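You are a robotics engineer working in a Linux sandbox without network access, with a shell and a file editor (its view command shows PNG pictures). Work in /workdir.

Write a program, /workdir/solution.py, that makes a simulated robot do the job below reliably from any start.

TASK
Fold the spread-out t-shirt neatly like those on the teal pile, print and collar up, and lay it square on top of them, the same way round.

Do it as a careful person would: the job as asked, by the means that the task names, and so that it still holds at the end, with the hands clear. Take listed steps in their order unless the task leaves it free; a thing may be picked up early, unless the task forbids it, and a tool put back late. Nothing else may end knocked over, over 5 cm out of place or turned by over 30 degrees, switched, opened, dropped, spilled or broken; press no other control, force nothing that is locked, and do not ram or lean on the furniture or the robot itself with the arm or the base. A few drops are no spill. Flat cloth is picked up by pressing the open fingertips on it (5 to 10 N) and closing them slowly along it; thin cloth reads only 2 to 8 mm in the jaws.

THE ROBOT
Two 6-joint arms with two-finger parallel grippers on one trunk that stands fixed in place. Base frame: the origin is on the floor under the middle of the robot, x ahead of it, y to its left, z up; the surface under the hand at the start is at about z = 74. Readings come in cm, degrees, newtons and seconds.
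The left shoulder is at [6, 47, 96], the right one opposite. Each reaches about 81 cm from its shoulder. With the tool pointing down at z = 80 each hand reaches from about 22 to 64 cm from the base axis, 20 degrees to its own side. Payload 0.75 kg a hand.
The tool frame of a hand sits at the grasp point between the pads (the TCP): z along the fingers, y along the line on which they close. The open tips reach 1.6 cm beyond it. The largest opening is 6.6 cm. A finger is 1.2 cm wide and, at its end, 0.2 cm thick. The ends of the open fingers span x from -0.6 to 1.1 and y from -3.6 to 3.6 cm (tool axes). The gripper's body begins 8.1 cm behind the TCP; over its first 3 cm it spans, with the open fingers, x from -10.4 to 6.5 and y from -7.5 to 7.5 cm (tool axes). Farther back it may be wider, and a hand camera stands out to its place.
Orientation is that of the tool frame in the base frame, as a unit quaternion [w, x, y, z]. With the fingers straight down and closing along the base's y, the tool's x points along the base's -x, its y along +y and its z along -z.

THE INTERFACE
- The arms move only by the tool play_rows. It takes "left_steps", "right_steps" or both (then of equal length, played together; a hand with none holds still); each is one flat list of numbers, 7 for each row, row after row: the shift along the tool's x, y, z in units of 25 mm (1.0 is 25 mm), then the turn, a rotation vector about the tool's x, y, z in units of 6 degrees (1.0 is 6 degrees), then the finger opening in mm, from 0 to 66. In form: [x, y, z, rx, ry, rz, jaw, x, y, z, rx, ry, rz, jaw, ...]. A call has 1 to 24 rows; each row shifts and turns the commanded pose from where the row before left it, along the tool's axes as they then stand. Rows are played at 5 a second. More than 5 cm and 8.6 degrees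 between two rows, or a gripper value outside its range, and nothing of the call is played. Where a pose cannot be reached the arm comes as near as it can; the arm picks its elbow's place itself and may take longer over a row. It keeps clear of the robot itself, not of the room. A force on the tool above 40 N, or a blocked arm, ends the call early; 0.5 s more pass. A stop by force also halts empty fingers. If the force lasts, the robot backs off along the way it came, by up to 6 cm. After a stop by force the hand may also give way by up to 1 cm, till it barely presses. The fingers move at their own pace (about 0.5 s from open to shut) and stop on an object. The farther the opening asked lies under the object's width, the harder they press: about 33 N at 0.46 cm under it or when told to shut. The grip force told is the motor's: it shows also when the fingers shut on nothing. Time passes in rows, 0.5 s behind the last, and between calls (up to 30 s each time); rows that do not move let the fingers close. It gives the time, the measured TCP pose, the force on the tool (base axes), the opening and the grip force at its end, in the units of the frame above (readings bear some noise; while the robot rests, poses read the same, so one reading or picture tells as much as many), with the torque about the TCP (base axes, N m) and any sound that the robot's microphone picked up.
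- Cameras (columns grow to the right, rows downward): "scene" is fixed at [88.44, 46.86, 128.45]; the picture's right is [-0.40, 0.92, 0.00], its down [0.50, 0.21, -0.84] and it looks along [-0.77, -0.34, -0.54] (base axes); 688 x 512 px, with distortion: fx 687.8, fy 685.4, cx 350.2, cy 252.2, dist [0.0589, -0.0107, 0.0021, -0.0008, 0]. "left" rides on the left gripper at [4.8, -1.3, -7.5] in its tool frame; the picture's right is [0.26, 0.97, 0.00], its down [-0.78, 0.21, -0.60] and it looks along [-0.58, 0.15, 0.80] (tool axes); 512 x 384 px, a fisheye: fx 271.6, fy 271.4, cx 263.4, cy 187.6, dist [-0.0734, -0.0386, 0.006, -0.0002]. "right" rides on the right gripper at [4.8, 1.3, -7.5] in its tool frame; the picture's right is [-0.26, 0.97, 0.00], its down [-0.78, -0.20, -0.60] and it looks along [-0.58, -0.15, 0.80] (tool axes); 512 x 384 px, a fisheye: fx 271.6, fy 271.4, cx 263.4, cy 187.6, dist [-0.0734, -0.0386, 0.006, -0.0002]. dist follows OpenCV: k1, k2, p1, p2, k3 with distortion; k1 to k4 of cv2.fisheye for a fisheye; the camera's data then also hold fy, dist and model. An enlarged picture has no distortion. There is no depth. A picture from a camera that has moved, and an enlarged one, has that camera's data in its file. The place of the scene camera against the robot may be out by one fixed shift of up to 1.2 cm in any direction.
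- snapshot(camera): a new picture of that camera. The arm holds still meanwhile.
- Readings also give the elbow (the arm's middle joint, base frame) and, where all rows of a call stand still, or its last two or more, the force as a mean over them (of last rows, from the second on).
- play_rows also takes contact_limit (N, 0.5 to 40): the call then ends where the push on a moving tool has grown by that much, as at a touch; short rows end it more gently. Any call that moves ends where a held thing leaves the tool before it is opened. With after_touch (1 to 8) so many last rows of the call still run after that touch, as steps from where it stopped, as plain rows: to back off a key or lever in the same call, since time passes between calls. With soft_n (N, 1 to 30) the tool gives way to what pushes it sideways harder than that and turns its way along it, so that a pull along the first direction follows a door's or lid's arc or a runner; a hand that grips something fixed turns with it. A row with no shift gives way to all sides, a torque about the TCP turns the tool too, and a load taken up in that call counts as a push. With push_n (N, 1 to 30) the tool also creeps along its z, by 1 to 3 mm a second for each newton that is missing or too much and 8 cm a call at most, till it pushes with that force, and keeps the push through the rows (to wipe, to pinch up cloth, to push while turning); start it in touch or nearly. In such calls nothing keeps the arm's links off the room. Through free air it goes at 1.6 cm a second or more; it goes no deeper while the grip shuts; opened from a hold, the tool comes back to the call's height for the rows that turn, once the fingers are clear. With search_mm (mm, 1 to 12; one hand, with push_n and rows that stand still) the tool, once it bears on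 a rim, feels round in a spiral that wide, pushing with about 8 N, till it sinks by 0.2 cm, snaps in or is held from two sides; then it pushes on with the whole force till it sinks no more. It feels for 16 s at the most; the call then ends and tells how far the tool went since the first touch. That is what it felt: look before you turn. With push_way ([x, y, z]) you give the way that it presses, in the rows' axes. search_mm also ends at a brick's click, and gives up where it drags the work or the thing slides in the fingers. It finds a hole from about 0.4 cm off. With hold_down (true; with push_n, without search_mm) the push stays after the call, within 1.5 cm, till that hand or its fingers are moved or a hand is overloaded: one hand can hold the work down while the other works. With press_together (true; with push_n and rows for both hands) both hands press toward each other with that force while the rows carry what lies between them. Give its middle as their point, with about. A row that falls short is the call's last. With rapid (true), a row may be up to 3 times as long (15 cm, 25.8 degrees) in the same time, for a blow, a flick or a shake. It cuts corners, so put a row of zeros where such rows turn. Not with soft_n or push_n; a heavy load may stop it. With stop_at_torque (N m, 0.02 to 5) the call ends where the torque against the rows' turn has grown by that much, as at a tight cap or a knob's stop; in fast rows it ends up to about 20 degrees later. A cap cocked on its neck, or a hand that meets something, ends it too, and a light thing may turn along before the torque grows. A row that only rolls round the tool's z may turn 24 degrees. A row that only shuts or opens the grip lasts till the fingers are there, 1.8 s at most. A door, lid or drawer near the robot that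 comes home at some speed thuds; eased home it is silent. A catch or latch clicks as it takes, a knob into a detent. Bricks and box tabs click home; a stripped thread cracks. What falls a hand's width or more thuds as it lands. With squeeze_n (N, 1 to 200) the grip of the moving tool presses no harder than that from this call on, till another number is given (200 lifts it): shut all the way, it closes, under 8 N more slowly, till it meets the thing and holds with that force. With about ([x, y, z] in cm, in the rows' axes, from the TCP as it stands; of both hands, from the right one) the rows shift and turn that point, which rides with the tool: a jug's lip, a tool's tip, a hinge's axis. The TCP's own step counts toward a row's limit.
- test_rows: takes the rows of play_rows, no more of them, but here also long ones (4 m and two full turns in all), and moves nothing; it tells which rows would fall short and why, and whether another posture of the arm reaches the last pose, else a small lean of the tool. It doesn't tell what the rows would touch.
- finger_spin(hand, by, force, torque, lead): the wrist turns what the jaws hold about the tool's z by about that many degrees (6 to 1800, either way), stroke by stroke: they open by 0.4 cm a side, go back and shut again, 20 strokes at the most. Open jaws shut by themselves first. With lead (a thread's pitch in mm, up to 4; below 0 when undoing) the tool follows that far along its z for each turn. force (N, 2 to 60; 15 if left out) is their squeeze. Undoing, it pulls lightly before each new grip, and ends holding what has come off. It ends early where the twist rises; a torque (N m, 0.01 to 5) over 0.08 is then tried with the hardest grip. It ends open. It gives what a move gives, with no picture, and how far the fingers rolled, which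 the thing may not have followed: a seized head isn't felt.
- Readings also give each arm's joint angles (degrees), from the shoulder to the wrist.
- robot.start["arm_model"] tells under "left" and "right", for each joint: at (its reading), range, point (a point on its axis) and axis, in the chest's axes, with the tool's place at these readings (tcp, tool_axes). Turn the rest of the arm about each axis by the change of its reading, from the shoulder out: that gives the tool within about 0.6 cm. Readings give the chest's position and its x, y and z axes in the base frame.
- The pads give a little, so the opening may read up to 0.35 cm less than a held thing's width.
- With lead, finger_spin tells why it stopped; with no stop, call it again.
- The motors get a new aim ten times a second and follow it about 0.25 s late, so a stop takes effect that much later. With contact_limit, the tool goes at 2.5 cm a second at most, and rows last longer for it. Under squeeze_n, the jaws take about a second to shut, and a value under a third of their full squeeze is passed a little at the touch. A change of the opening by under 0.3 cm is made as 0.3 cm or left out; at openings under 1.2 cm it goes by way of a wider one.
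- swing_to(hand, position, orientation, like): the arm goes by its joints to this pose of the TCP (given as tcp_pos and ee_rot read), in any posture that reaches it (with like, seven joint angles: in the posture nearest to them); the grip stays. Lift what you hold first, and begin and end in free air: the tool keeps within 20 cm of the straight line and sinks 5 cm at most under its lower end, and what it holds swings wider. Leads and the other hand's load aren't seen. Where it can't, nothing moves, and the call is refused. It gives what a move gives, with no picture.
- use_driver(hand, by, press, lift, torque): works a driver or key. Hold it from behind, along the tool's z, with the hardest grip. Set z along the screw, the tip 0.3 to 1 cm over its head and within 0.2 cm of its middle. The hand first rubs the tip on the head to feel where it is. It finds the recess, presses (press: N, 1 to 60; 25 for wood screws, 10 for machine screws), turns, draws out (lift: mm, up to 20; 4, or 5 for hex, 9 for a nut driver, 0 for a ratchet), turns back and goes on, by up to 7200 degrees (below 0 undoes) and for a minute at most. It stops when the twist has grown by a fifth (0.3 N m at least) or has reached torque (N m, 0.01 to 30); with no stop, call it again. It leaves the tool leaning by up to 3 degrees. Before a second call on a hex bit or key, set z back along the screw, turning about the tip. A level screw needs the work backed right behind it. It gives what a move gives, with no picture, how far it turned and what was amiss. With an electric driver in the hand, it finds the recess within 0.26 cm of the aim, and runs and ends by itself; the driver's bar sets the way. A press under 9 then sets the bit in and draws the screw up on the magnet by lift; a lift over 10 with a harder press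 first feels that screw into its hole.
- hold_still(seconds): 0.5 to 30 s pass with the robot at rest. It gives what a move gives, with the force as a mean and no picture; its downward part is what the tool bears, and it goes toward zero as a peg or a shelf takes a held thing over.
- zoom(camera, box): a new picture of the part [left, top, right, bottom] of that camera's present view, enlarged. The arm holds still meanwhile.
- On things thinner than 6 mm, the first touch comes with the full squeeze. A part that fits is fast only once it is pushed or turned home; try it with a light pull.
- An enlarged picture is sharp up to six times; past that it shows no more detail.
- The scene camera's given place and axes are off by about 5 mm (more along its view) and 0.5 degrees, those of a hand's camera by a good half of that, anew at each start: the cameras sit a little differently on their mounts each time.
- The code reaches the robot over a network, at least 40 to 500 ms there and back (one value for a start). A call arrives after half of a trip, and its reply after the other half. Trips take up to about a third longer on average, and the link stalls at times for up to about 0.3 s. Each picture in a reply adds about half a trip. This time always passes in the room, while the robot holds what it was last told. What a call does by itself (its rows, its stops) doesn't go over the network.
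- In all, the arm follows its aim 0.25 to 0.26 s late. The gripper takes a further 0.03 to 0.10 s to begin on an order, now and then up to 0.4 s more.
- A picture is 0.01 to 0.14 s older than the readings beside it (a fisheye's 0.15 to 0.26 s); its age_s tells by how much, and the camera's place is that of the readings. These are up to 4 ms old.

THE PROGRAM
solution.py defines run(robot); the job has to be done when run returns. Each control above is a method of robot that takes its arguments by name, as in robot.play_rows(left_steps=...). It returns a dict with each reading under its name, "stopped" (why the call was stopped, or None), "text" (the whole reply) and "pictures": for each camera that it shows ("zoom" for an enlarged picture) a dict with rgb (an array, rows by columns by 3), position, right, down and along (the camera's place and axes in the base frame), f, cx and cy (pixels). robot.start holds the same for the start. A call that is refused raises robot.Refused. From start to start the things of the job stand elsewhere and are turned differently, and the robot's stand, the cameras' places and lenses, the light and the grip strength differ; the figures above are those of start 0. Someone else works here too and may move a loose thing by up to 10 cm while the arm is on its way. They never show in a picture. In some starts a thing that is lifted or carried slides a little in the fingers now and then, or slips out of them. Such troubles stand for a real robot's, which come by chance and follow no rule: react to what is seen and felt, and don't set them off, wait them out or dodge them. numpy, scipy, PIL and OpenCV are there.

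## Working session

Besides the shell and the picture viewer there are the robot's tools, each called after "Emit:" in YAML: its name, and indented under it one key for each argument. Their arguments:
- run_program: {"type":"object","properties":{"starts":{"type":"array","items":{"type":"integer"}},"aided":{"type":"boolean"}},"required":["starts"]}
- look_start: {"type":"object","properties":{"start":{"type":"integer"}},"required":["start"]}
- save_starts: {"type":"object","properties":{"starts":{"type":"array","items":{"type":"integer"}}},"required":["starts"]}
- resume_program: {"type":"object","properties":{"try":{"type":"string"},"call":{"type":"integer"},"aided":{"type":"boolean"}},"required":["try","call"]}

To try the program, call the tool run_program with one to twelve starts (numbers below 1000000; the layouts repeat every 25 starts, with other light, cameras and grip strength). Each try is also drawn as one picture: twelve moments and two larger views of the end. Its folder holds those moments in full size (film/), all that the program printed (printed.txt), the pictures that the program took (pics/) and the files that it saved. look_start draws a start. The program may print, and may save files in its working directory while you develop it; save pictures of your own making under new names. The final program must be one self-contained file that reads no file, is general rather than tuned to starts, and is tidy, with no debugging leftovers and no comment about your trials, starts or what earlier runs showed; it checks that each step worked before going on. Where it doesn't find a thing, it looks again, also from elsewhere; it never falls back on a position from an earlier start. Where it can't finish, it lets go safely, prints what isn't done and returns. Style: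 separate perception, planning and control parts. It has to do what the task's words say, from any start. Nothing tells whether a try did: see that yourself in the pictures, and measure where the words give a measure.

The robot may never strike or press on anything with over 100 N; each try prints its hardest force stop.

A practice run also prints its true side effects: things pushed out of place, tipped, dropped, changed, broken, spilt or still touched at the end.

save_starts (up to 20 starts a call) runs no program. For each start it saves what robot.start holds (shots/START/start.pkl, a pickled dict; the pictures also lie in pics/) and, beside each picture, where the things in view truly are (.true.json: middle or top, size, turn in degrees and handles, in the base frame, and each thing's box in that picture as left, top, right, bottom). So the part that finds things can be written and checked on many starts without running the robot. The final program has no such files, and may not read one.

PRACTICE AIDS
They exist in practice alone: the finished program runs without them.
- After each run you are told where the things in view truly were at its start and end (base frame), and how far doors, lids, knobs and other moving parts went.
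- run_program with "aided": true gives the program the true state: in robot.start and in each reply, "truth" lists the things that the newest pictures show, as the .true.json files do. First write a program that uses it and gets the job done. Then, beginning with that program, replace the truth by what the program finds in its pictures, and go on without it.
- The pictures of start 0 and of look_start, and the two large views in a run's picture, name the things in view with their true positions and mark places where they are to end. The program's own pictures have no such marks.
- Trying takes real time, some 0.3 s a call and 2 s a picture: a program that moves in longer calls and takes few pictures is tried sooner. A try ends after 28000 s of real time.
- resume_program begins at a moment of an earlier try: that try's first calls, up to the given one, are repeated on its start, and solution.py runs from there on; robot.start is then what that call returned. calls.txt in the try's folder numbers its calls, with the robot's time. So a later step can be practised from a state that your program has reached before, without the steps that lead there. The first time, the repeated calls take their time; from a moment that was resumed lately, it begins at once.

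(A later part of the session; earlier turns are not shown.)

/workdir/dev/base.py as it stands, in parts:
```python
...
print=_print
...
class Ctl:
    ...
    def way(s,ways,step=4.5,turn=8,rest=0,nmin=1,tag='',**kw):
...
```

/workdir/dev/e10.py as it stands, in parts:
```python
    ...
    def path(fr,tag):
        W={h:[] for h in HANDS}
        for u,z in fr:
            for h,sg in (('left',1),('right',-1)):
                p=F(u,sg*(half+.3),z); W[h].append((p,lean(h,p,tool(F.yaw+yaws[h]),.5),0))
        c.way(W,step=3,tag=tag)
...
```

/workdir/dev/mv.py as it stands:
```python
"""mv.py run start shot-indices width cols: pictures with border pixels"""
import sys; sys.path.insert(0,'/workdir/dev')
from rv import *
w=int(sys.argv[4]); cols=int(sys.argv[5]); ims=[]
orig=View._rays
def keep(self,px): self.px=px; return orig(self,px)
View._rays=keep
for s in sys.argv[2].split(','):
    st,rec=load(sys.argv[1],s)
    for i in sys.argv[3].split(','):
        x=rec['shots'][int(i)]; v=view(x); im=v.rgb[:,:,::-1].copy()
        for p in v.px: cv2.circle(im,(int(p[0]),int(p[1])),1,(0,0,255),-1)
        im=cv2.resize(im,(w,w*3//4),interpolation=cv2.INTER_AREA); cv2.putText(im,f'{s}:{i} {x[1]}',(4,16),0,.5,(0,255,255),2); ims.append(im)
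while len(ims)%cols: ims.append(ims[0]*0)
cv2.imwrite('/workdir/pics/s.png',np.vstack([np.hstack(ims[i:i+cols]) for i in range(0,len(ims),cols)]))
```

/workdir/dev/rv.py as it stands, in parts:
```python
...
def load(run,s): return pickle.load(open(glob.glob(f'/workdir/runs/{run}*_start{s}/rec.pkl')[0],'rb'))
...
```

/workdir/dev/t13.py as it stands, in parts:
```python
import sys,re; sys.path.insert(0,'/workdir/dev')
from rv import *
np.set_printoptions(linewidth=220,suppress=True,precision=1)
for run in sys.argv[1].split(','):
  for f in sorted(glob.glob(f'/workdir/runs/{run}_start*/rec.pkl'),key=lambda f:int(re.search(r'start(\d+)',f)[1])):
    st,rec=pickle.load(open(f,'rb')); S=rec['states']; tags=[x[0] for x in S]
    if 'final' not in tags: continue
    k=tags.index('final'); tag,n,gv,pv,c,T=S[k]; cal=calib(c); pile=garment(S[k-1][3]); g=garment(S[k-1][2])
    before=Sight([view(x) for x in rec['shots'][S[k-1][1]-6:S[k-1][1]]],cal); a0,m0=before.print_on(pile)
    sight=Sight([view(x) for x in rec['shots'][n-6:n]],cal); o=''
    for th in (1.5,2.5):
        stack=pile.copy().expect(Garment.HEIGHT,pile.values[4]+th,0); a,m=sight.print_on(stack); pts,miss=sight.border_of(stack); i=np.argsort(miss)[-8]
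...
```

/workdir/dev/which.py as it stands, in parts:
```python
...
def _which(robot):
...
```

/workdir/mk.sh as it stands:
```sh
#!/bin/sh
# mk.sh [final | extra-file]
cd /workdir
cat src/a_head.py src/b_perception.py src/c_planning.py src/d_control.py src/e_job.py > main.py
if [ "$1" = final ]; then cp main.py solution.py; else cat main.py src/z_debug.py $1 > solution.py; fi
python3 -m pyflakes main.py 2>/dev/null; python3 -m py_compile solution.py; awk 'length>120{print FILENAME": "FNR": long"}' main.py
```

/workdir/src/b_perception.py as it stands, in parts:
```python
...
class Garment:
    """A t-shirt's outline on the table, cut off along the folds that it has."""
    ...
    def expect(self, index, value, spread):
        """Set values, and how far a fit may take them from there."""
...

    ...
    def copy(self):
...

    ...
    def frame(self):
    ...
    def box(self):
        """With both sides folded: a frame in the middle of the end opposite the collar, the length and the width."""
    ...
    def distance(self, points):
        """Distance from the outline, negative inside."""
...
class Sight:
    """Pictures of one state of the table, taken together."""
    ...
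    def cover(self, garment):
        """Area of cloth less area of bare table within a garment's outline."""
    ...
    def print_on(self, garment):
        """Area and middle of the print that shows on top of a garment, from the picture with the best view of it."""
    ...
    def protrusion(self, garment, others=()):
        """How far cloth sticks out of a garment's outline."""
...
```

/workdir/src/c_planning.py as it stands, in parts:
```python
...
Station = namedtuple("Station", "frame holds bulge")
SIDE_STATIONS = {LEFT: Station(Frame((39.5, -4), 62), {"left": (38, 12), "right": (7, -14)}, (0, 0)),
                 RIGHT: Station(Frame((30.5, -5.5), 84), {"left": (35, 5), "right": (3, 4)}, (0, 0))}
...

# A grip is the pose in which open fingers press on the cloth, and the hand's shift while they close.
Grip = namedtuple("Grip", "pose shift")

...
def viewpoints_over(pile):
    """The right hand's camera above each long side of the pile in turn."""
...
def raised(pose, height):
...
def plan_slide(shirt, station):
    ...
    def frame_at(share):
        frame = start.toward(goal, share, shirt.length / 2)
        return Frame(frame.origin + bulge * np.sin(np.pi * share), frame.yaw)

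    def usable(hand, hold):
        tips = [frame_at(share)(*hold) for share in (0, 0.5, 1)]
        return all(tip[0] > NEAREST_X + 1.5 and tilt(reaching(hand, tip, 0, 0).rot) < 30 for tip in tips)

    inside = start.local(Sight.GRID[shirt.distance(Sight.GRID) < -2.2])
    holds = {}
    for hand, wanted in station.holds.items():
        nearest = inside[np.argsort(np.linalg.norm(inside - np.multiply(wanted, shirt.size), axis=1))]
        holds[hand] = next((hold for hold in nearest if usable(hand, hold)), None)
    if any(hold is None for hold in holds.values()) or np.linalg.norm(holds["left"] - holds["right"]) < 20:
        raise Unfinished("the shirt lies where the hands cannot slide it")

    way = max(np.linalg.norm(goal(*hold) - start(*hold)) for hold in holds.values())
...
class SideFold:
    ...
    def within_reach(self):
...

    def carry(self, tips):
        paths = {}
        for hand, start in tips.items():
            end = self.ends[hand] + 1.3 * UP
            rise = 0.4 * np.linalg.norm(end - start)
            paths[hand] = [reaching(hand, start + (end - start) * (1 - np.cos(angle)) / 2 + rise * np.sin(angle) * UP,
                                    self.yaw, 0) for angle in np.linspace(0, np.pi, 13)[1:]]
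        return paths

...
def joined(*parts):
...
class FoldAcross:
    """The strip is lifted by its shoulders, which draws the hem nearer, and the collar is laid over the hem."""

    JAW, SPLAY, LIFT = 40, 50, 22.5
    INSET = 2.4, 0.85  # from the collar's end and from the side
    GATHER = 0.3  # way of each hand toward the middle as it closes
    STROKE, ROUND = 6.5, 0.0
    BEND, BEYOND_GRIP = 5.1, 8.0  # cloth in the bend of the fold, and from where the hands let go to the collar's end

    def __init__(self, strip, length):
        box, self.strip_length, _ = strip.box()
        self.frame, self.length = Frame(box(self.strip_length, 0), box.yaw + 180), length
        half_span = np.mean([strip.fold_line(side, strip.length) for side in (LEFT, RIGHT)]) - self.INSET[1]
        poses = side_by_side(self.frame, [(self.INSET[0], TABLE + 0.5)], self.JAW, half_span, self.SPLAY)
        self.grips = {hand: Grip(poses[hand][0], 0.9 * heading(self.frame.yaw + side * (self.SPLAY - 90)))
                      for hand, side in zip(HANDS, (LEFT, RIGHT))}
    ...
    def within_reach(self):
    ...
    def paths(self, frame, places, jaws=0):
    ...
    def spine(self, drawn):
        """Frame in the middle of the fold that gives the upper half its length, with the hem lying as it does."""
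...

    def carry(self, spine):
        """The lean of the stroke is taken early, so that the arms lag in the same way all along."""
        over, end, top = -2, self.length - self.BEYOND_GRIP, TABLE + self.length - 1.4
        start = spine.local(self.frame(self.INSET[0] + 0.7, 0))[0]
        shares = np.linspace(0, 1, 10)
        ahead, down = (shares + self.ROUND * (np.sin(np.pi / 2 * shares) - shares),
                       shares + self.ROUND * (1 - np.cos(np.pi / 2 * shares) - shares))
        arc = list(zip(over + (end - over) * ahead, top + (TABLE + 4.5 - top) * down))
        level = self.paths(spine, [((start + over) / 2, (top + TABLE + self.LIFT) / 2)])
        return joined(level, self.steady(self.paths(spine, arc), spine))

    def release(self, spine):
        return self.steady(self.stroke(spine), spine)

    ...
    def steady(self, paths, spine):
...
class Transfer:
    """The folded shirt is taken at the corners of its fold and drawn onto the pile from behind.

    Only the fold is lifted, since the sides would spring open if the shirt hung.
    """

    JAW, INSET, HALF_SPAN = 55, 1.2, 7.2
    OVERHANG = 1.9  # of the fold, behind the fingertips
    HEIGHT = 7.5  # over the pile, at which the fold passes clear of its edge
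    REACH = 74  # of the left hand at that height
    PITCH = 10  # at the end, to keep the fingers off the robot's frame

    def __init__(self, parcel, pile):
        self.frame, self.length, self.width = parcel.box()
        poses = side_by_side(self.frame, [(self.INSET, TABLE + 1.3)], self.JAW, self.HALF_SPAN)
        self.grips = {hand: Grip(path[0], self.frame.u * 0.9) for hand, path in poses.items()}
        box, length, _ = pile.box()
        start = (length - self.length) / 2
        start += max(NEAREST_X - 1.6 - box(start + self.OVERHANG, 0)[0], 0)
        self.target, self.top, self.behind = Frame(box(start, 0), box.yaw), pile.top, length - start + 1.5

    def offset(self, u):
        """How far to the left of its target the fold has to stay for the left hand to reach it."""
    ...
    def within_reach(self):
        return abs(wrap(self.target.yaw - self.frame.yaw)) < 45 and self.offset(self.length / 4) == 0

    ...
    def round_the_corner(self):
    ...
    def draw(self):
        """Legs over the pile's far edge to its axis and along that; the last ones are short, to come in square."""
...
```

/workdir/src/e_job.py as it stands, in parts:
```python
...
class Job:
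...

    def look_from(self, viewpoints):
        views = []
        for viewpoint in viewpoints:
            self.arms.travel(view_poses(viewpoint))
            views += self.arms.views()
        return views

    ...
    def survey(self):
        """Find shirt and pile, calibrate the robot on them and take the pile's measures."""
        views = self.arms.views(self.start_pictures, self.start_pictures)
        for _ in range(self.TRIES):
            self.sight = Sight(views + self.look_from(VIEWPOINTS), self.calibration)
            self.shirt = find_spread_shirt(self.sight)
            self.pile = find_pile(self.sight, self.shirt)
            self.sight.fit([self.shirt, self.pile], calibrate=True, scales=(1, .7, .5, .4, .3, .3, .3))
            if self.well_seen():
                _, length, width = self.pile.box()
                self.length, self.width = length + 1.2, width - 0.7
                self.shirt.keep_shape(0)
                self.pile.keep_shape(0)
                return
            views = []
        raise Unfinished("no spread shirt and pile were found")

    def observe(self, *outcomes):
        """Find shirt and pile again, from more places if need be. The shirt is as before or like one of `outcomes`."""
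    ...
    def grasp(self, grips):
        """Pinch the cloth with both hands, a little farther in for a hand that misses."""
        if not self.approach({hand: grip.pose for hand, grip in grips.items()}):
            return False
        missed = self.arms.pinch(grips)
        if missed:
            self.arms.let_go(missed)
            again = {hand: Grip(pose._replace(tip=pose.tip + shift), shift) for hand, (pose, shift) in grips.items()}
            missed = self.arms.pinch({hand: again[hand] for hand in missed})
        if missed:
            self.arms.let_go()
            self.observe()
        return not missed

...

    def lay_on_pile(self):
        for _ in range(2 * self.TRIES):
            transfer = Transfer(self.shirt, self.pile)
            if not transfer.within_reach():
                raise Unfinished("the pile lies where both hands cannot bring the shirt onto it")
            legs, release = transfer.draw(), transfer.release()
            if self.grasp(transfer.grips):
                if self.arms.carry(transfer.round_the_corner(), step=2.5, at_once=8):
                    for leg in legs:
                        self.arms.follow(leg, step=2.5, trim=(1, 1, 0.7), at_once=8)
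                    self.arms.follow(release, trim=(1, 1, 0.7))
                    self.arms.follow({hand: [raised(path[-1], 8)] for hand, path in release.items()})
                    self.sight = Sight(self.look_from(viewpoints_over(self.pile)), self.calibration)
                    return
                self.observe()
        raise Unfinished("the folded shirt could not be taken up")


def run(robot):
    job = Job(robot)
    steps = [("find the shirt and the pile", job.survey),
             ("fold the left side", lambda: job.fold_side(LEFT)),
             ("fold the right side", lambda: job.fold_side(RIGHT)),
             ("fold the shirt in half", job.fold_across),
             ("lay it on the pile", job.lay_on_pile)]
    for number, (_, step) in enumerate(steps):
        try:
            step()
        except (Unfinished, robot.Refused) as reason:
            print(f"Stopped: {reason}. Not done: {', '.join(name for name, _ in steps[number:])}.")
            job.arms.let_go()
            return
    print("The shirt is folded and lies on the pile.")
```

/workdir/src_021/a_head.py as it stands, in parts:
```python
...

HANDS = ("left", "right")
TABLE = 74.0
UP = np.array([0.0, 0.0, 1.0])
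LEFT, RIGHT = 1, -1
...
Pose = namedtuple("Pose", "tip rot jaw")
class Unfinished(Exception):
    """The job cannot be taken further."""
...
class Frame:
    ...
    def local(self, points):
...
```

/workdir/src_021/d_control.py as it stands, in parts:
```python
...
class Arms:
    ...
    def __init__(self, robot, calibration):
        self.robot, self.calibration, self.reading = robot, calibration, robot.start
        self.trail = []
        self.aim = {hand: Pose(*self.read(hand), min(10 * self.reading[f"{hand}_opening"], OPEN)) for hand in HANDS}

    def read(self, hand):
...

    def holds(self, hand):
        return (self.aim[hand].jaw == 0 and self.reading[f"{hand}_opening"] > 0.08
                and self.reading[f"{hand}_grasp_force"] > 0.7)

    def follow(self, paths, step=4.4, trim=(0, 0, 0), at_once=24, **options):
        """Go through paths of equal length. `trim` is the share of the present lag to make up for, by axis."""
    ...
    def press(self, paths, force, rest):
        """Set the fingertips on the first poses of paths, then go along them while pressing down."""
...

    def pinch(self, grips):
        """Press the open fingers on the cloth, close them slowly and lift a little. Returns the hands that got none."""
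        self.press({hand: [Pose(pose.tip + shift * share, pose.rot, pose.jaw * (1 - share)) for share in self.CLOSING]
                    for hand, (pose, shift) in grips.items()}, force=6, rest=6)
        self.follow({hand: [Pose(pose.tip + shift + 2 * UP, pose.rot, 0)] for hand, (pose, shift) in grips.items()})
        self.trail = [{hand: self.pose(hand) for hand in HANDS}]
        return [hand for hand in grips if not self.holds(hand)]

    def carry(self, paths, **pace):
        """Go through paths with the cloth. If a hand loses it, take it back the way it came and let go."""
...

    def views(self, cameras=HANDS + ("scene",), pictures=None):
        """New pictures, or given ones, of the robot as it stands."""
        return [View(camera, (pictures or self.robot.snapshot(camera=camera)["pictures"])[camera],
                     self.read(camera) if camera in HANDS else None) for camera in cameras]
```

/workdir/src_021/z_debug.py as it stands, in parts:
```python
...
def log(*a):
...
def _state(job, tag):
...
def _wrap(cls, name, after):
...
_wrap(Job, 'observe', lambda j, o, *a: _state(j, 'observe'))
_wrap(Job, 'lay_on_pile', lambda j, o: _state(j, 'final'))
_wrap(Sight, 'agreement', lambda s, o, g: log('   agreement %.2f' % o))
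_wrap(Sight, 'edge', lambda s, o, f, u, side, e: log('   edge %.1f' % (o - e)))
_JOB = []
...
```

```bash
cd /workdir; sed -i "s/sight=Sight(\[view(x) for x in rec\['shots'\]\[n-6:n\]\],cal)/sight=Sight([view(x) for x in rec['shots'][n-6:n] if x[1]=='right'],cal)/; s/(1.5,2.5)/(2.5,3.5)/" dev/t13.py; python3 dev/t13.py 021,020; python3 dev/mv.py 021 29,34 -5,-2 512 4
```

```text
021  25 | th 2.5: out 2.1 at [-2.8  0.3] print 52/57 off [0.3 0.2]| th 3.5: out 1.8 at [-2.3  3.5] print 50/57 off [0.5 0.4] cover -428
021  27 | th 2.5: out 2.3 at [-2.9  0.4] print 57/60 off [ 1.5 -1.5]| th 3.5: out 2.0 at [-2.8  0.3] print 57/60 off [ 1.3 -1.3] cover -423
021  28 | th 2.5: out 1.9 at [ 12.  -11.8] print 56/66 off [ 0.9 -0.5]| th 3.5: out 1.8 at [ 11.3 -10.4] print 55/66 off [ 1.1 -0.1] cover -383
021  29 | th 2.5: out 1.7 at [-2.5 -0.1] print 56/61 off [ 0.2 -0.8]| th 3.5: out 1.4 at [-2.5 -2.3] print 53/61 off [ 0.2 -0.3] cover -383
021  30 | th 2.5: out 1.7 at [-2.6 -4.4] print 62/62 off [-0.  -0.1]| th 3.5: out 1.3 at [-2.  -1.3] print 53/62 off [0.4 0.4] cover -344
021  31 | th 2.5: out 2.7 at [-3.1  7.3] print 56/60 off [-0.3 -0.7]| th 3.5: out 2.4 at [-3.   5.4] print 52/60 off [ 0.1 -0.4] cover -430
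021  32 | th 2.5: out 1.8 at [-2.2  5.6] print 63/65 off [ 0.9 -1. ]| th 3.5: out 1.5 at [-1.8  6. ] print 58/65 off [ 1.  -0.6] cover -401
021  33 | th 2.5: out 2.1 at [-3.  -7.3] print 50/53 off [ 0.2 -0.6]| th 3.5: out 1.9 at [  9.  -10.6] print 44/53 off [0.9 0.1] cover -409
021  34 | th 2.5: out 3.8 at [10.7 12.7] print 59/59 off [ 0.5 -1.4]| th 3.5: out 3.8 at [10.7 12.7] print 56/59 off [ 0.6 -0.9] cover -434
021  35 | th 2.5: out 1.9 at [-2.3  4.6] print 54/55 off [ 1.6 -0.2]| th 3.5: out 1.7 at [-2.2  4.4] print 50/55 off [1.4 0. ] cover -426
021  36 | th 2.5: out 2.4 at [ 12.6 -12.4] print 55/59 off [-0.1 -0.6]| th 3.5: out 2.0 at [ 15.7 -10.9] print 54/59 off [-0.1 -0.3] cover -381
020   0 | th 2.5: out 5.0 at [-5.9 -0.3] print 55/60 off [ 0.2 -0.2]| th 3.5: out 4.6 at [-5.7 -0.1] print 49/60 off [0.4 0.3] cover -458
020   1 | th 2.5: out 2.3 at [10.4 12.3] print 58/60 off [ 1.6 -0.8]| th 3.5: out 1.7 at [10.4 12. ] print 49/60 off [ 1.5 -0.5] cover -436
020   2 | th 2.5: out 1.6 at [  0.5 -11.1] print 53/59 off [ 0.7 -0.5]| th 3.5: out 1.3 at [ 15.7 -10.2] print 56/59 off [ 0.7 -0.3] cover -393
020   3 | th 2.5: out 2.9 at [ -3.1 -10.9] print 56/58 off [1.1 0.1]| th 3.5: out 2.9 at [  0.1 -11.2] print 51/58 off [1.4 0.5] cover -432
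020   4 | th 2.5: out 1.5 at [-2.   4.4] print 51/60 off [ 0.8 -0.5]| th 3.5: out 1.2 at [-1.8  5.5] print 48/60 off [ 0.7 -0.2] cover -394
020   5 | th 2.5: out 2.3 at [ 10.7 -11. ] print 50/61 off [ 2.1 -0.6]| th 3.5: out 2.3 at [ 11.2 -11. ] print 42/61 off [ 2.3 -0.3] cover -431
020   6 | th 2.5: out 1.8 at [-2.2  5.9] print 50/58 off [-0.1 -0.6]| th 3.5: out 1.6 at [-2.   7.3] print 47/58 off [ 0.1 -0.3] cover -440
020   7 | th 2.5: out 2.1 at [17.8 11. ] print 52/58 off [ 1.4 -0.9]| th 3.5: out 2.0 at [15.4 10.9] print 50/58 off [ 1.4 -0.7] cover -454
020   8 | th 2.5: out 2.9 at [ 12.4 -11.7] print 58/61 off [1.7 0.8]| th 3.5: out 2.9 at [ 12.4 -11.7] print 52/61 off [2.  1.3] cover -405
020  10 | th 2.5: out 2.4 at [10.2 12.4] print 57/59 off [ 1.8 -1.3]| th 3.5: out 2.2 at [ 19.7 -11.2] print 49/59 off [ 2.3 -1.1] cover -429
020  11 | th 2.5: out 2.7 at [ 17.2 -11.5] print 56/59 off [ 0.9 -1.2]| th 3.5: out 2.7 at [ 17.1 -11.6] print 57/59 off [ 0.7 -0.5] cover -411
```

View /workdir/pics/s.png

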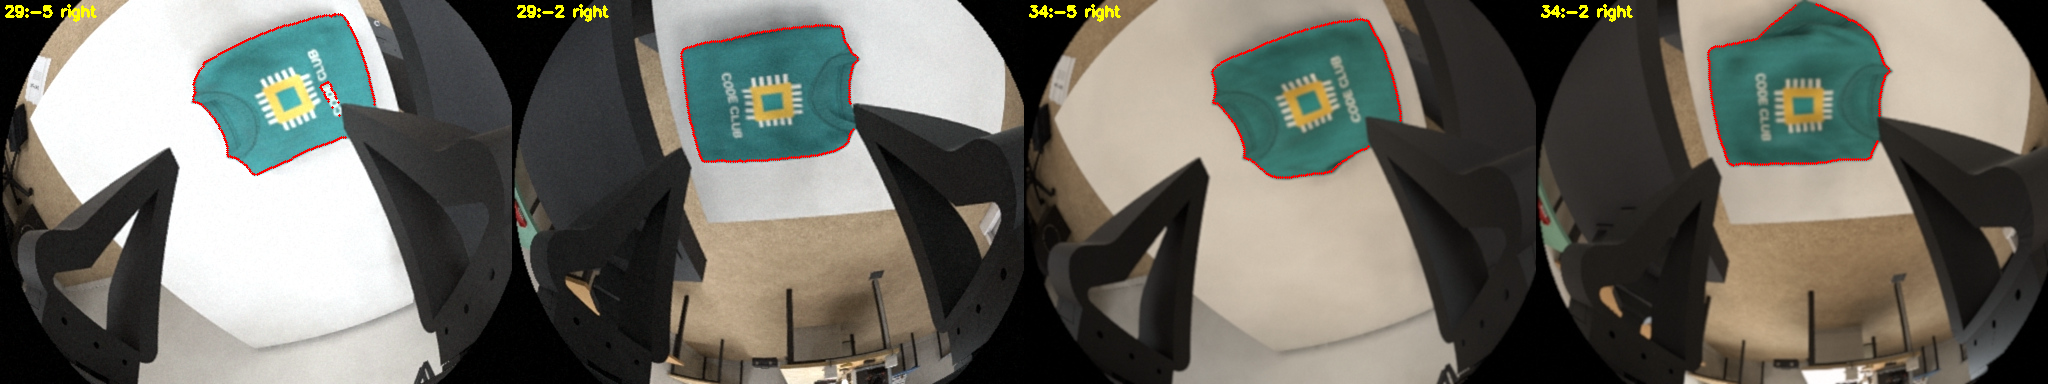

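```bash
cd /workdir; python3 - <<'E'
p='src/c_planning.py'; s=open(p).read()
a=s.index('    def carry(self, spine):'); b=s.index('    def release(self, spine):')
s=s[:a]+'''    def carry(self, spine):
        """The collar is let down again and rolled over low, since the sleeves would swing open if they hung free.

        The lean of the stroke is taken early, so that the arms lag in the same way all along.
        """
        start, end = spine.local(self.frame(self.INSET[0] + 0.7, 0))[0], self.length - self.BEYOND_GRIP
        low = TABLE + self.ROLL
        down = self.paths(spine, [(start, low + 4), (start + 1, low + 1), (start + 4, low), (start + 9, low)])
        over = self.paths(spine, [(4, low + 1), (9, low), (end - 2, TABLE + 9), (end, TABLE + 4.5)])
        return joined(down, self.steady(over, spine))

'''+s[b:]
s=s.replace("    JAW, SPLAY, LIFT = 40, 50, 22.5\n","    JAW, SPLAY, LIFT, ROLL = 40, 50, 21.5, 13\n")
s=s.replace("    STROKE, ROUND = 6.5, 0.0\n","    STROKE = 6.0\n")
s=s.replace("BEND, BEYOND_GRIP = 5.1, 8.0 ","BEND, BEYOND_GRIP = 4.6, 6.4 ")
s=s.replace("OVERHANG = 1.9  #","OVERHANG = 2.6  #")
s=s.replace('"right": (7, -14)}','"right": (7, -13)}').replace("shirt.distance(Sight.GRID) < -2.2]","shirt.distance(Sight.GRID) < -2.8]")
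s=s.replace('''Grip = namedtuple("Grip", "pose shift")''','''Grip = namedtuple("Grip", "pose shift thickness", defaults=[0.08])''')
s=s.replace('''# A grip is the pose in which open fingers press on the cloth, and the hand's shift while they close.''','''# A grip is the pose in which open fingers press on the cloth, the hand's shift while they close and the least
# thickness that they have to get.''')
s=s.replace("Grip(path[0], self.frame.u * 0.9) for hand","Grip(path[0], self.frame.u * 0.9, 0.4) for hand")
s=s.replace("and self.offset(self.length / 4) == 0","and self.offset(self.OVERHANG) < 1.5")
open(p,'w').write(s)

p='src/d_control.py'; s=open(p).read()
s=s.replace("        self.trail = []\n","        self.trail = []\n")
s=s.replace('''    def holds(self, hand):
        return (self.aim[hand].jaw == 0 and self.reading[f"{hand}_opening"] > 0.08
''','''    def holds(self, hand, thickness=0.08):
        return (self.aim[hand].jaw == 0 and self.reading[f"{hand}_opening"] > thickness
''')
a=s.index('    def pinch(self, grips):'); b=s.index('    def carry(self')
s=s[:a]+'''    def pinch(self, grips):
        """Press the open fingers on the cloth, close them slowly and lift a little. Returns the hands that missed."""
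        self.press({hand: [Pose(pose.tip + shift * share, pose.rot, pose.jaw * (1 - share)) for share in self.CLOSING]
                    for hand, (pose, shift, _) in grips.items()}, force=6, rest=6)
        self.follow({hand: [Pose(pose.tip + shift + 2 * UP, pose.rot, 0)] for hand, (pose, shift, _) in grips.items()})
        self.trail = [{hand: self.pose(hand) for hand in HANDS}]
        return [hand for hand, grip in grips.items() if not self.holds(hand, grip.thickness)]

'''+s[b:]
open(p,'w').write(s)

p='src/b_perception.py'; s=open(p).read()
s=s.rstrip('\n')+'''


def measure_stack(sight, pile, thickness=3.5):
    """With the shirt on the pile: how far it overhangs, and the area and middle of its print."""
    stack = pile.copy().expect(Garment.HEIGHT, pile.values[Garment.HEIGHT] + thickness, 0)
    return sight.protrusion(stack), *sight.print_on(stack)


'''
open(p,'w').write(s)

p='src/e_job.py'; s=open(p).read()
s=s.replace("length + 1.2, width - 0.7","length + 0.6, width - 1.1")
s=s.replace('''            again = {hand: Grip(pose._replace(tip=pose.tip + shift), shift) for hand, (pose, shift) in grips.items()}
            missed = self.arms.pinch({hand: again[hand] for hand in missed})
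''','''            missed = self.arms.pinch({hand: Grip(pose._replace(tip=pose.tip + shift), shift)
                                      for hand, (pose, shift, _) in grips.items() if hand in missed})
''')
s=s.replace('''    def look_from(self, viewpoints):''','''    def look_from(self, viewpoints, cameras=CAMERAS):''').replace("views += self.arms.views()\n","views += self.arms.views(cameras)\n")
a=s.index('    def lay_on_pile(self):'); b=s.index('def run(robot):')
s=s[:a]+'''    def take_up(self):
        """Take the folded shirt by its fold and bring that behind the pile. Returns the rest of the way."""
        for _ in range(2 * self.TRIES):
            transfer = Transfer(self.shirt, self.pile)
            if not transfer.within_reach():
                raise Unfinished("the pile lies where both hands cannot bring the shirt onto it")
            legs, release = transfer.draw(), transfer.release()
            if self.grasp(transfer.grips):
                if self.arms.carry(transfer.round_the_corner(), step=2.5, at_once=8):
                    return legs, release
                self.observe()
        raise Unfinished("the folded shirt could not be taken up")

    def lay_on_pile(self):
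        legs, release = self.take_up()
        for leg in legs:
            self.arms.follow(leg, step=2.5, trim=(1, 1, 0.7), at_once=8)
            if not all(self.arms.holds(hand) for hand in HANDS):
                raise Unfinished("the shirt slipped from a hand over the pile")
        self.arms.follow(release, trim=(1, 1, 0.7))
        self.arms.follow({hand: [raised(path[-1], 8)] for hand, path in release.items()})
        self.check_stack()

    def check_stack(self):
        """The shirt has to cover the pile as the topmost one did, print up, with nothing hanging over."""
        wanted_area, wanted_middle = self.sight.print_on(self.pile)
        self.sight = Sight(self.look_from(viewpoints_over(self.pile), ["right"]), self.calibration)
        overhang, area, middle = measure_stack(self.sight, self.pile)
        if self.sight.cover(self.shirt) > 0 or area < 0.6 * wanted_area:
            raise Unfinished("the shirt doesn't lie print up on the pile")
        off = max(overhang, np.linalg.norm((middle - wanted_middle)[:2]))
        if off > 2.5:
            raise Unfinished(f"the shirt lies on the pile, but {off:.1f} cm off it")


'''+s[b:]
open(p,'w').write(s)
p='src/a_head.py'; s=open(p).read()
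s=s.replace('HANDS = ("left", "right")\n','HANDS = ("left", "right")\nCAMERAS = HANDS + ("scene",)\n'); open(p,'w').write(s)
p='src/d_control.py'; s=open(p).read()
s=s.replace('cameras=HANDS + ("scene",)','cameras=CAMERAS'); open(p,'w').write(s)
p='src/z_debug.py'; s=open(p).read()
s=s.replace("_wrap(Job, 'lay_on_pile', lambda j, o: _state(j, 'final'))\n","""_ms = measure_stack
def measure_stack(sight, pile):
    o = _ms(sight, pile); _state(_JOB[0], 'final'); log('   STACK out %.1f print %.0f' % o[:2], pile.box()[0].local(o[2]).round(1)); return o
""")
open(p,'w').write(s)
E
cat > dev/v22.py <<'E'

_run2 = run
def run(robot):
    p = np.array(robot.start['left_tcp_pos']); s = _which(robot)
    if s % 2: FoldAcross.ROLL = 15.5
    log('VARIANT', s, FoldAcross.ROLL)
    _run2(robot)
E
cat dev/which.py | cut -c1-700; ./mk.sh; python3 dev/mock.py; head -1 runs/021_start2[567]/calls.txt; python3 - <<'E'
import pickle
for s in range(25,37):
    st,rec=pickle.load(open(f'/workdir/runs/021_start{s}/rec.pkl','rb')); print(s,st['left_tcp_pos'],st['right_tcp_pos'])
E
```

```text
_TAB = {(43, 40, 107, 29, 0, 94): 0, (39, 32, 104, 34, -8, 102): 1, (40, 35, 97, 29, -2, 94): 2, (35, 23, 105, 34, -8, 101): 3, (47, 37, 99, 29, 1, 99): 4, (44, 33, 100, 29, -2, 94): 5, (33, 26, 108, 29, -2, 107): 6, (46, 35, 101, 28, -7, 106): 7, (36, 30, 106, 29, -1, 100): 8, (37, 28, 100, 29, 0, 100): 9, (36, 27, 105, 35, -3, 97): 10, (35, 22, 101, 29, -2, 107): 11}
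def _which(robot):
    p = np.array(list(robot.start['left_tcp_pos']) + list(robot.start['right_tcp_pos']))
    return _TAB[min(_TAB, key=lambda k: np.linalg.norm(p - k))]
call 39 gap 3.6 low 3.3 [] [29.  0. 77.] [58. -3. 77.]
call 40 gap 1.3 low 7.3 [] [ 45.  33. 108.] [ 40. -22. 108.]
call 43 gap 0.1 low 10.9 [] [27.  8. 83.] [27. -8. 83.]
call 44 gap 0.1 low 4.5 [] [27.  8. 77.] [27. -8. 77.]
call 45 gap 0.1 low 4.1 [] [28.  7. 76.] [28. -7. 76.]
call 46 gap 0.3 low 5.9 [] [28.  7. 78.] [28. -7. 78.]
call 47 gap 0.5 low 7.5 [] [28.  7. 98.] [28. -7. 98.]
call 48 gap 0.0 low 5.6 [] [55.  8. 80.] [55. -8. 80.]
call 53 gap 0.7 low 11.8 [] [40.  7. 84.] [40. -7. 84.]
call 54 gap 0.7 low 5.4 [] [40.  7. 77.] [40. -7. 77.]
call 55 gap 0.7 low 5.0 [] [41.  7. 77.] [41. -7. 77.]
call 56 gap 0.7 low 6.8 [] [41.  7. 79.] [41. -7. 79.]
call 57 gap 0.7 low 8.3 [] [41.  7. 86.] [41. -7. 86.]
call 58 gap 0.7 low 5.4 [] [41.  7. 77.] [41. -7. 77.]
call 59 gap 0.7 low 5.0 [] [42.  7. 77.] [42. -7. 77.]
call 60 gap 0.7 low 6.8 [] [42.  7. 79.] [42. -7. 79.]
call 61 gap 0.7 low 8.6 [] [50. -0. 87.] [ 51. -16.  87.]
Stopped: the shirt doesn't lie print up on the pile. Not done: lay it on the pile.
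time 168.90000000000003 calls 71
call 41 gap 1.3 low 8.7 [] [ 45.  33. 108.] [ 40. -22. 108.]
call 44 gap 0.1 low 10.9 [] [27.  8. 83.] [27. -8. 83.]
call 45 gap 0.1 low 4.5 [] [27.  8. 77.] [27. -8. 77.]
call 46 gap 0.1 low 4.1 [] [28.  7. 76.] [28. -7. 76.]
call 47 gap 0.2 low 5.9 [] [28.  7. 78.] [28. -7. 78.]
call 48 gap 0.6 low 7.5 [] [28.  7. 98.] [28. -7. 98.]
call 49 gap 0.1 low 8.7 [] [55.  8. 80.] [55. -8. 80.]
call 54 gap 0.7 low 11.8 [] [40.  7. 84.] [40. -7. 84.]
call 55 gap 0.7 low 5.4 [] [40.  7. 77.] [40. -7. 77.]
call 56 gap 0.7 low 5.0 [] [41.  7. 77.] [41. -7. 77.]
call 57 gap 0.7 low 6.8 [] [41.  7. 79.] [41. -7. 79.]
call 58 gap 0.7 low 8.3 [] [41.  7. 86.] [41. -7. 86.]
call 59 gap 0.7 low 5.4 [] [41.  7. 77.] [41. -7. 77.]
call 60 gap 0.7 low 5.0 [] [42.  7. 77.] [42. -7. 77.]
call 61 gap 0.7 low 6.8 [] [42.  7. 79.] [42. -7. 79.]
call 62 gap 0.7 low 8.0 [] [45. -6. 87.] [ 46. -21.  87.]
Stopped: the shirt doesn't lie print up on the pile. Not done: lay it on the pile.
time 170.60000000000002 calls 72
==> runs/021_start25/calls.txt <==
1 2.5 s play_rows

==> runs/021_start26/calls.txt <==
1 2.5 s play_rows

==> runs/021_start27/calls.txt <==
1 2.4 s play_rows
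25 [33.24, 25.34, 106.43] [35.25, 0.47, 96.42]
26 [33.12, 30.85, 99.25] [34.98, -4.2, 101.46]
27 [42.73, 36.42, 97.06] [28.27, -5.73, 104.65]
28 [39.48, 33.08, 98.35] [28.51, -4.23, 105.06]
29 [41.87, 42.57, 97.64] [28.82, -1.13, 101.28]
30 [38.13, 34.84, 100.53] [34.83, -5.12, 97.07]
31 [34.11, 28.68, 101.63] [34.95, -4.76, 100.8]
32 [35.16, 22.61, 103.71] [28.19, -6.0, 102.78]
33 [35.39, 22.25, 105.77] [34.72, -5.81, 97.27]
34 [35.87, 28.11, 98.16] [28.85, -1.16, 106.13]
35 [40.51, 37.37, 107.04] [28.34, -5.64, 104.35]
36 [36.91, 31.29, 102.03] [34.8, -5.57, 99.42]
```

```bash
cd /workdir; grep -hA2 -E "^\[.*\] (carry<|lay_on_pile<run rows=[0-9]+ $)" runs/02[01]_start*/log.txt | grep -oE "op=0\.[0-9]+ g=[0-9.]+" | sort -t= -k3 -n | head -8; cat > dev/v22.py <<'E'

_run2 = run
def run(robot):
    x = robot.start['left_tcp_pos'][0]
    if min(abs(x - k) for k in (33.24, 42.73, 41.87, 34.11, 35.39, 40.51)) < .06: FoldAcross.ROLL = 15.5
    log('VARIANT', FoldAcross.ROLL)
    _run2(robot)
E
./mk.sh dev/v22.py
```

```text
op=0.31 g=2.3
op=0.41 g=2.3
op=0.49 g=2.3
op=0.44 g=2.4
op=0.38 g=2.5
op=0.36 g=2.6
op=0.38 g=2.6
op=0.44 g=2.7
```

Emit:
run_program:
  starts: [25,26,27,28,29,30,31,32,33,34,35,36]
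  aided: true

```text
start 25: the program ran to its end; ended at 234 s after 137 calls; force stops 0; side effects: none; picture: runs/029_start25/film.png
truly, at the start (base frame, cm): spread teal t-shirt middle [47.7, 17.6, 74.2], its own corners (two of the hem, then the upper outer ends) [[27.3, -2.3, 74.2], [22.4, 30.6, 74.2], [55.3, 44.2, 74.3], [62.8, -5.7, 74.3]], the middle of its top edge [67.8, 20.6, 74.2], 100% lying open; folded teal t-shirt middle [38.1, -22.5, 77.1], turned -89.0 degrees; folded teal t-shirt middle [38.0, -23.3, 75.0], turned -91.0 degrees
truly, at the end (base frame, cm): spread teal t-shirt middle [36.8, -23.1, 79.3], its own corners (two of the hem, then the upper outer ends) [[45.4, -22.5, 79.2], [43.8, -25.1, 79.0], [41.5, -17.6, 79.5], [39.2, -27.0, 79.0]], the middle of its top edge [48.6, -22.8, 78.3], 28% lying open; folded teal t-shirt middle [38.1, -22.5, 77.1], turned -89.0 degrees; folded teal t-shirt middle [38.0, -23.3, 75.0], turned -91.0 degrees
The shirt is folded and lies on the pile.

start 26: the program ran to its end; ended at 191 s after 137 calls; force stops 0; side effects: none; picture: runs/029_start26/film.png
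truly, at the start (base frame, cm): spread teal t-shirt middle [44.8, 14.3, 74.2], its own corners (two of the hem, then the upper outer ends) [[22.1, -2.9, 74.2], [21.2, 30.3, 74.2], [55.6, 39.8, 74.3], [56.9, -10.6, 74.3]], the middle of its top edge [65.1, 14.8, 74.2], 100% lying open; folded teal t-shirt middle [33.1, -27.5, 77.1], turned -89.0 degrees; folded teal t-shirt middle [33.0, -28.3, 75.0], turned -91.0 degrees
truly, at the end (base frame, cm): spread teal t-shirt middle [31.9, -27.7, 79.4], its own corners (two of the hem, then the upper outer ends) [[40.1, -27.7, 79.5], [40.7, -28.8, 79.2], [35.9, -22.5, 79.6], [32.0, -29.1, 78.7]], the middle of its top edge [43.6, -27.5, 78.3], 27% lying open; folded teal t-shirt middle [33.1, -27.5, 77.1], turned -89.0 degrees; folded teal t-shirt middle [33.0, -28.3, 75.0], turned -91.0 degrees
The shirt is folded and lies on the pile.

start 27: the program ran to its end; ended at 199 s after 137 calls; force stops 0; side effects: none; picture: runs/029_start27/film.png
truly, at the start (base frame, cm): spread teal t-shirt middle [49.1, 15.5, 74.2], its own corners (two of the hem, then the upper outer ends) [[29.5, -5.2, 74.2], [23.2, 27.5, 74.2], [55.7, 42.5, 74.3], [65.1, -7.1, 74.3]], the middle of its top edge [69.0, 19.3, 74.2], 100% lying open; folded teal t-shirt middle [33.1, -27.5, 77.1], turned -89.0 degrees; folded teal t-shirt middle [33.0, -28.3, 75.0], turned -91.0 degrees
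truly, at the end (base frame, cm): spread teal t-shirt middle [31.5, -27.4, 79.4], its own corners (two of the hem, then the upper outer ends) [[40.2, -26.3, 79.2], [40.5, -30.2, 79.1], [35.2, -21.9, 79.6], [30.2, -27.6, 78.6]], the middle of its top edge [43.3, -27.7, 78.3], 28% lying open; folded teal t-shirt middle [33.1, -27.5, 77.1], turned -89.0 degrees; folded teal t-shirt middle [33.0, -28.3, 75.0], turned -91.0 degrees
The shirt is folded and lies on the pile.

start 28: the program ran to its end; ended at 209 s after 137 calls; force stops 0; side effects: none; picture: runs/029_start28/film.png
truly, at the start (base frame, cm): spread teal t-shirt middle [41.2, 14.2, 74.2], its own corners (two of the hem, then the upper outer ends) [[17.9, -2.3, 74.2], [18.2, 31.0, 74.2], [52.9, 39.3, 74.3], [52.5, -11.1, 74.3]], the middle of its top edge [61.5, 14.0, 74.2], 100% lying open; folded teal t-shirt middle [33.1, -27.5, 77.1], turned -89.0 degrees; folded teal t-shirt middle [33.0, -28.3, 75.0], turned -91.0 degrees
truly, at the end (base frame, cm): spread teal t-shirt middle [32.2, -28.1, 79.4], its own corners (two of the hem, then the upper outer ends) [[40.9, -26.9, 79.2], [39.2, -29.0, 78.8], [36.4, -21.9, 79.6], [34.6, -33.4, 79.4]], the middle of its top edge [43.6, -27.8, 78.5], 26% lying open; folded teal t-shirt middle [32.9, -27.5, 77.1], turned -89.0 degrees; folded teal t-shirt middle [33.0, -28.3, 75.0], turned -91.0 degrees
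The shirt is folded and lies on the pile.

start 29: the program ran to its end; ended at 183 s after 137 calls; force stops 0; side effects: none; picture: runs/029_start29/film.png
truly, at the start (base frame, cm): spread teal t-shirt middle [49.2, 20.3, 74.2], its own corners (two of the hem, then the upper outer ends) [[29.4, -0.2, 74.2], [23.5, 32.6, 74.2], [56.0, 47.2, 74.3], [65.0, -2.5, 74.3]], the middle of its top edge [69.2, 23.9, 74.2], 100% lying open; folded teal t-shirt middle [38.1, -22.5, 77.1], turned -89.0 degrees; folded teal t-shirt middle [38.0, -23.3, 75.0], turned -91.0 degrees
truly, at the end (base frame, cm): spread teal t-shirt middle [36.3, -22.6, 79.3], its own corners (two of the hem, then the upper outer ends) [[43.5, -20.8, 79.1], [43.3, -25.0, 79.6], [40.5, -16.8, 79.5], [41.1, -24.8, 79.1]], the middle of its top edge [48.4, -23.3, 78.3], 30% lying open; folded teal t-shirt middle [37.9, -22.5, 77.1], turned -89.0 degrees; folded teal t-shirt middle [38.0, -23.3, 75.0], turned -91.0 degrees
The shirt is folded and lies on the pile.

start 30: the program ran to its end; ended at 225 s after 137 calls; force stops 0; side effects: none; picture: runs/029_start30/film.png
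truly, at the start (base frame, cm): spread teal t-shirt middle [44.2, 15.2, 74.2], its own corners (two of the hem, then the upper outer ends) [[20.1, 0.0, 74.2], [22.1, 33.2, 74.2], [57.2, 39.6, 74.3], [54.1, -10.7, 74.3]], the middle of its top edge [64.5, 13.9, 74.2], 100% lying open; folded teal t-shirt middle [33.1, -27.5, 77.1], turned -89.0 degrees; folded teal t-shirt middle [33.0, -28.3, 75.0], turned -91.0 degrees
truly, at the end (base frame, cm): spread teal t-shirt middle [31.7, -28.2, 79.3], its own corners (two of the hem, then the upper outer ends) [[40.8, -27.4, 79.2], [39.9, -31.3, 79.1], [36.4, -22.2, 79.5], [30.0, -30.9, 79.1]], the middle of its top edge [43.5, -28.6, 78.3], 27% lying open; folded teal t-shirt middle [33.1, -27.5, 77.1], turned -89.0 degrees; folded teal t-shirt middle [33.0, -28.3, 75.0], turned -91.0 degrees
The shirt is folded and lies on the pile.

start 31: the program ran to its end; ended at 200 s after 137 calls; force stops 0; side effects: none; picture: runs/029_start31/film.png
truly, at the start (base frame, cm): spread teal t-shirt middle [49.4, 21.9, 74.2], its own corners (two of the hem, then the upper outer ends) [[24.5, 8.1, 74.2], [28.4, 41.2, 74.2], [63.8, 45.6, 74.3], [57.8, -4.5, 74.3]], the middle of its top edge [69.6, 19.6, 74.2], 100% lying open; folded teal t-shirt middle [38.1, -22.5, 77.1], turned -89.0 degrees; folded teal t-shirt middle [38.0, -23.3, 75.0], turned -91.0 degrees
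truly, at the end (base frame, cm): spread teal t-shirt middle [36.8, -23.0, 79.3], its own corners (two of the hem, then the upper outer ends) [[44.5, -21.1, 79.2], [44.0, -25.4, 79.4], [41.7, -18.4, 79.5], [40.1, -25.6, 79.5]], the middle of its top edge [48.5, -21.9, 78.3], 30% lying open; folded teal t-shirt middle [38.1, -22.5, 77.1], turned -89.0 degrees; folded teal t-shirt middle [38.0, -23.3, 75.0], turned -91.0 degrees
The shirt is folded and lies on the pile.

start 32: the program ran to its end; ended at 194 s after 137 calls; force stops 0; side effects: none; picture: runs/029_start32/film.png
truly, at the start (base frame, cm): spread teal t-shirt middle [42.5, 13.4, 74.2], its own corners (two of the hem, then the upper outer ends) [[19.0, -2.7, 74.2], [19.8, 30.6, 74.2], [54.6, 38.3, 74.3], [53.4, -12.1, 74.3]], the middle of its top edge [62.8, 12.9, 74.2], 100% lying open; folded teal t-shirt middle [33.1, -27.5, 77.1], turned -89.0 degrees; folded teal t-shirt middle [33.0, -28.3, 75.0], turned -91.0 degrees
truly, at the end (base frame, cm): spread teal t-shirt middle [31.4, -28.1, 79.4], its own corners (two of the hem, then the upper outer ends) [[39.0, -27.0, 79.0], [38.7, -29.8, 79.0], [35.7, -21.9, 79.9], [33.7, -31.6, 79.0]], the middle of its top edge [43.3, -28.4, 78.6], 28% lying open; folded teal t-shirt middle [33.1, -27.5, 77.1], turned -89.0 degrees
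The shirt is folded and lies on the pile.

start 33: the program ran to its end; ended at 220 s after 137 calls; force stops 0; side effects: none; picture: runs/029_start33/film.png
truly, at the start (base frame, cm): spread teal t-shirt middle [45.2, 12.0, 74.2], its own corners (two of the hem, then the upper outer ends) [[21.8, -4.3, 74.2], [22.3, 29.0, 74.2], [57.0, 37.1, 74.3], [56.3, -13.4, 74.3]], the middle of its top edge [65.5, 11.7, 74.2], 100% lying open; folded teal t-shirt middle [33.1, -27.5, 77.1], turned -89.0 degrees; folded teal t-shirt middle [33.0, -28.3, 75.0], turned -91.0 degrees
truly, at the end (base frame, cm): spread teal t-shirt middle [31.4, -27.0, 79.4], its own corners (two of the hem, then the upper outer ends) [[39.2, -24.3, 79.1], [38.9, -28.7, 79.0], [35.5, -22.7, 79.5], [33.0, -30.6, 79.3]], the middle of its top edge [43.6, -26.0, 78.3], 28% lying open; folded teal t-shirt middle [32.8, -27.5, 77.1], turned -89.0 degrees; folded teal t-shirt middle [33.0, -28.3, 75.0], turned -91.0 degrees
The shirt is folded and lies on the pile.

start 34: the program ran to its end; ended at 193 s after 137 calls; force stops 0; side effects: none; picture: runs/029_start34/film.png
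truly, at the start (base frame, cm): spread teal t-shirt middle [49.1, 20.3, 74.2], its own corners (two of the hem, then the upper outer ends) [[28.2, 0.9, 74.2], [24.1, 33.9, 74.2], [57.4, 46.7, 74.3], [63.6, -3.4, 74.3]], the middle of its top edge [69.2, 22.8, 74.2], 100% lying open; folded teal t-shirt middle [38.1, -22.5, 77.1], turned -89.0 degrees; folded teal t-shirt middle [38.0, -23.3, 75.0], turned -91.0 degrees
truly, at the end (base frame, cm): spread teal t-shirt middle [36.8, -23.5, 79.2], its own corners (two of the hem, then the upper outer ends) [[45.0, -22.6, 79.2], [43.5, -28.4, 79.0], [41.5, -19.1, 79.6], [37.5, -26.8, 78.6]], the middle of its top edge [49.2, -23.9, 78.3], 29% lying open; folded teal t-shirt middle [38.1, -22.5, 77.1], turned -89.0 degrees; folded teal t-shirt middle [38.0, -23.3, 75.0], turned -91.0 degrees
The shirt is folded and lies on the pile.

start 35: the program ran to its end; ended at 208 s after 137 calls; force stops 0; side effects: none; picture: runs/029_start35/film.png
truly, at the start (base frame, cm): spread teal t-shirt middle [43.5, 16.8, 74.2], its own corners (two of the hem, then the upper outer ends) [[18.9, 2.4, 74.2], [22.0, 35.6, 74.2], [57.3, 40.9, 74.3], [52.6, -9.4, 74.3]], the middle of its top edge [63.7, 14.9, 74.2], 100% lying open; folded teal t-shirt middle [33.1, -27.5, 77.1], turned -89.0 degrees; folded teal t-shirt middle [33.0, -28.3, 75.0], turned -91.0 degrees
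truly, at the end (base frame, cm): spread teal t-shirt middle [31.6, -27.8, 79.4], its own corners (two of the hem, then the upper outer ends) [[40.5, -27.2, 79.2], [39.9, -31.0, 79.1], [36.5, -22.9, 79.5], [32.1, -29.0, 78.6]], the middle of its top edge [43.2, -29.1, 78.3], 27% lying open; folded teal t-shirt middle [33.1, -27.5, 77.1], turned -89.0 degrees; folded teal t-shirt middle [33.0, -28.3, 75.0], turned -91.0 degrees
The shirt is folded and lies on the pile.

start 36: the program ran to its end; ended at 183 s after 137 calls; force stops 0; side effects: none; picture: runs/029_start36/film.png
truly, at the start (base frame, cm): spread teal t-shirt middle [43.7, 13.2, 74.2], its own corners (two of the hem, then the upper outer ends) [[21.4, -4.6, 74.2], [19.7, 28.7, 74.2], [53.9, 39.0, 74.3], [56.4, -11.4, 74.3]], the middle of its top edge [64.0, 14.2, 74.2], 100% lying open; folded teal t-shirt middle [33.1, -27.5, 77.1], turned -89.0 degrees; folded teal t-shirt middle [33.0, -28.3, 75.0], turned -91.0 degrees
truly, at the end (base frame, cm): spread teal t-shirt middle [31.4, -27.9, 79.3], its own corners (two of the hem, then the upper outer ends) [[38.9, -26.9, 79.1], [39.5, -31.5, 79.0], [34.9, -24.9, 79.4], [33.1, -32.1, 79.0]], the middle of its top edge [43.1, -27.7, 78.8], 29% lying open; folded teal t-shirt middle [33.1, -27.5, 77.1], turned -89.0 degrees; folded teal t-shirt middle [33.0, -28.3, 75.0], turned -91.0 degrees
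The shirt is folded and lies on the pile.
```

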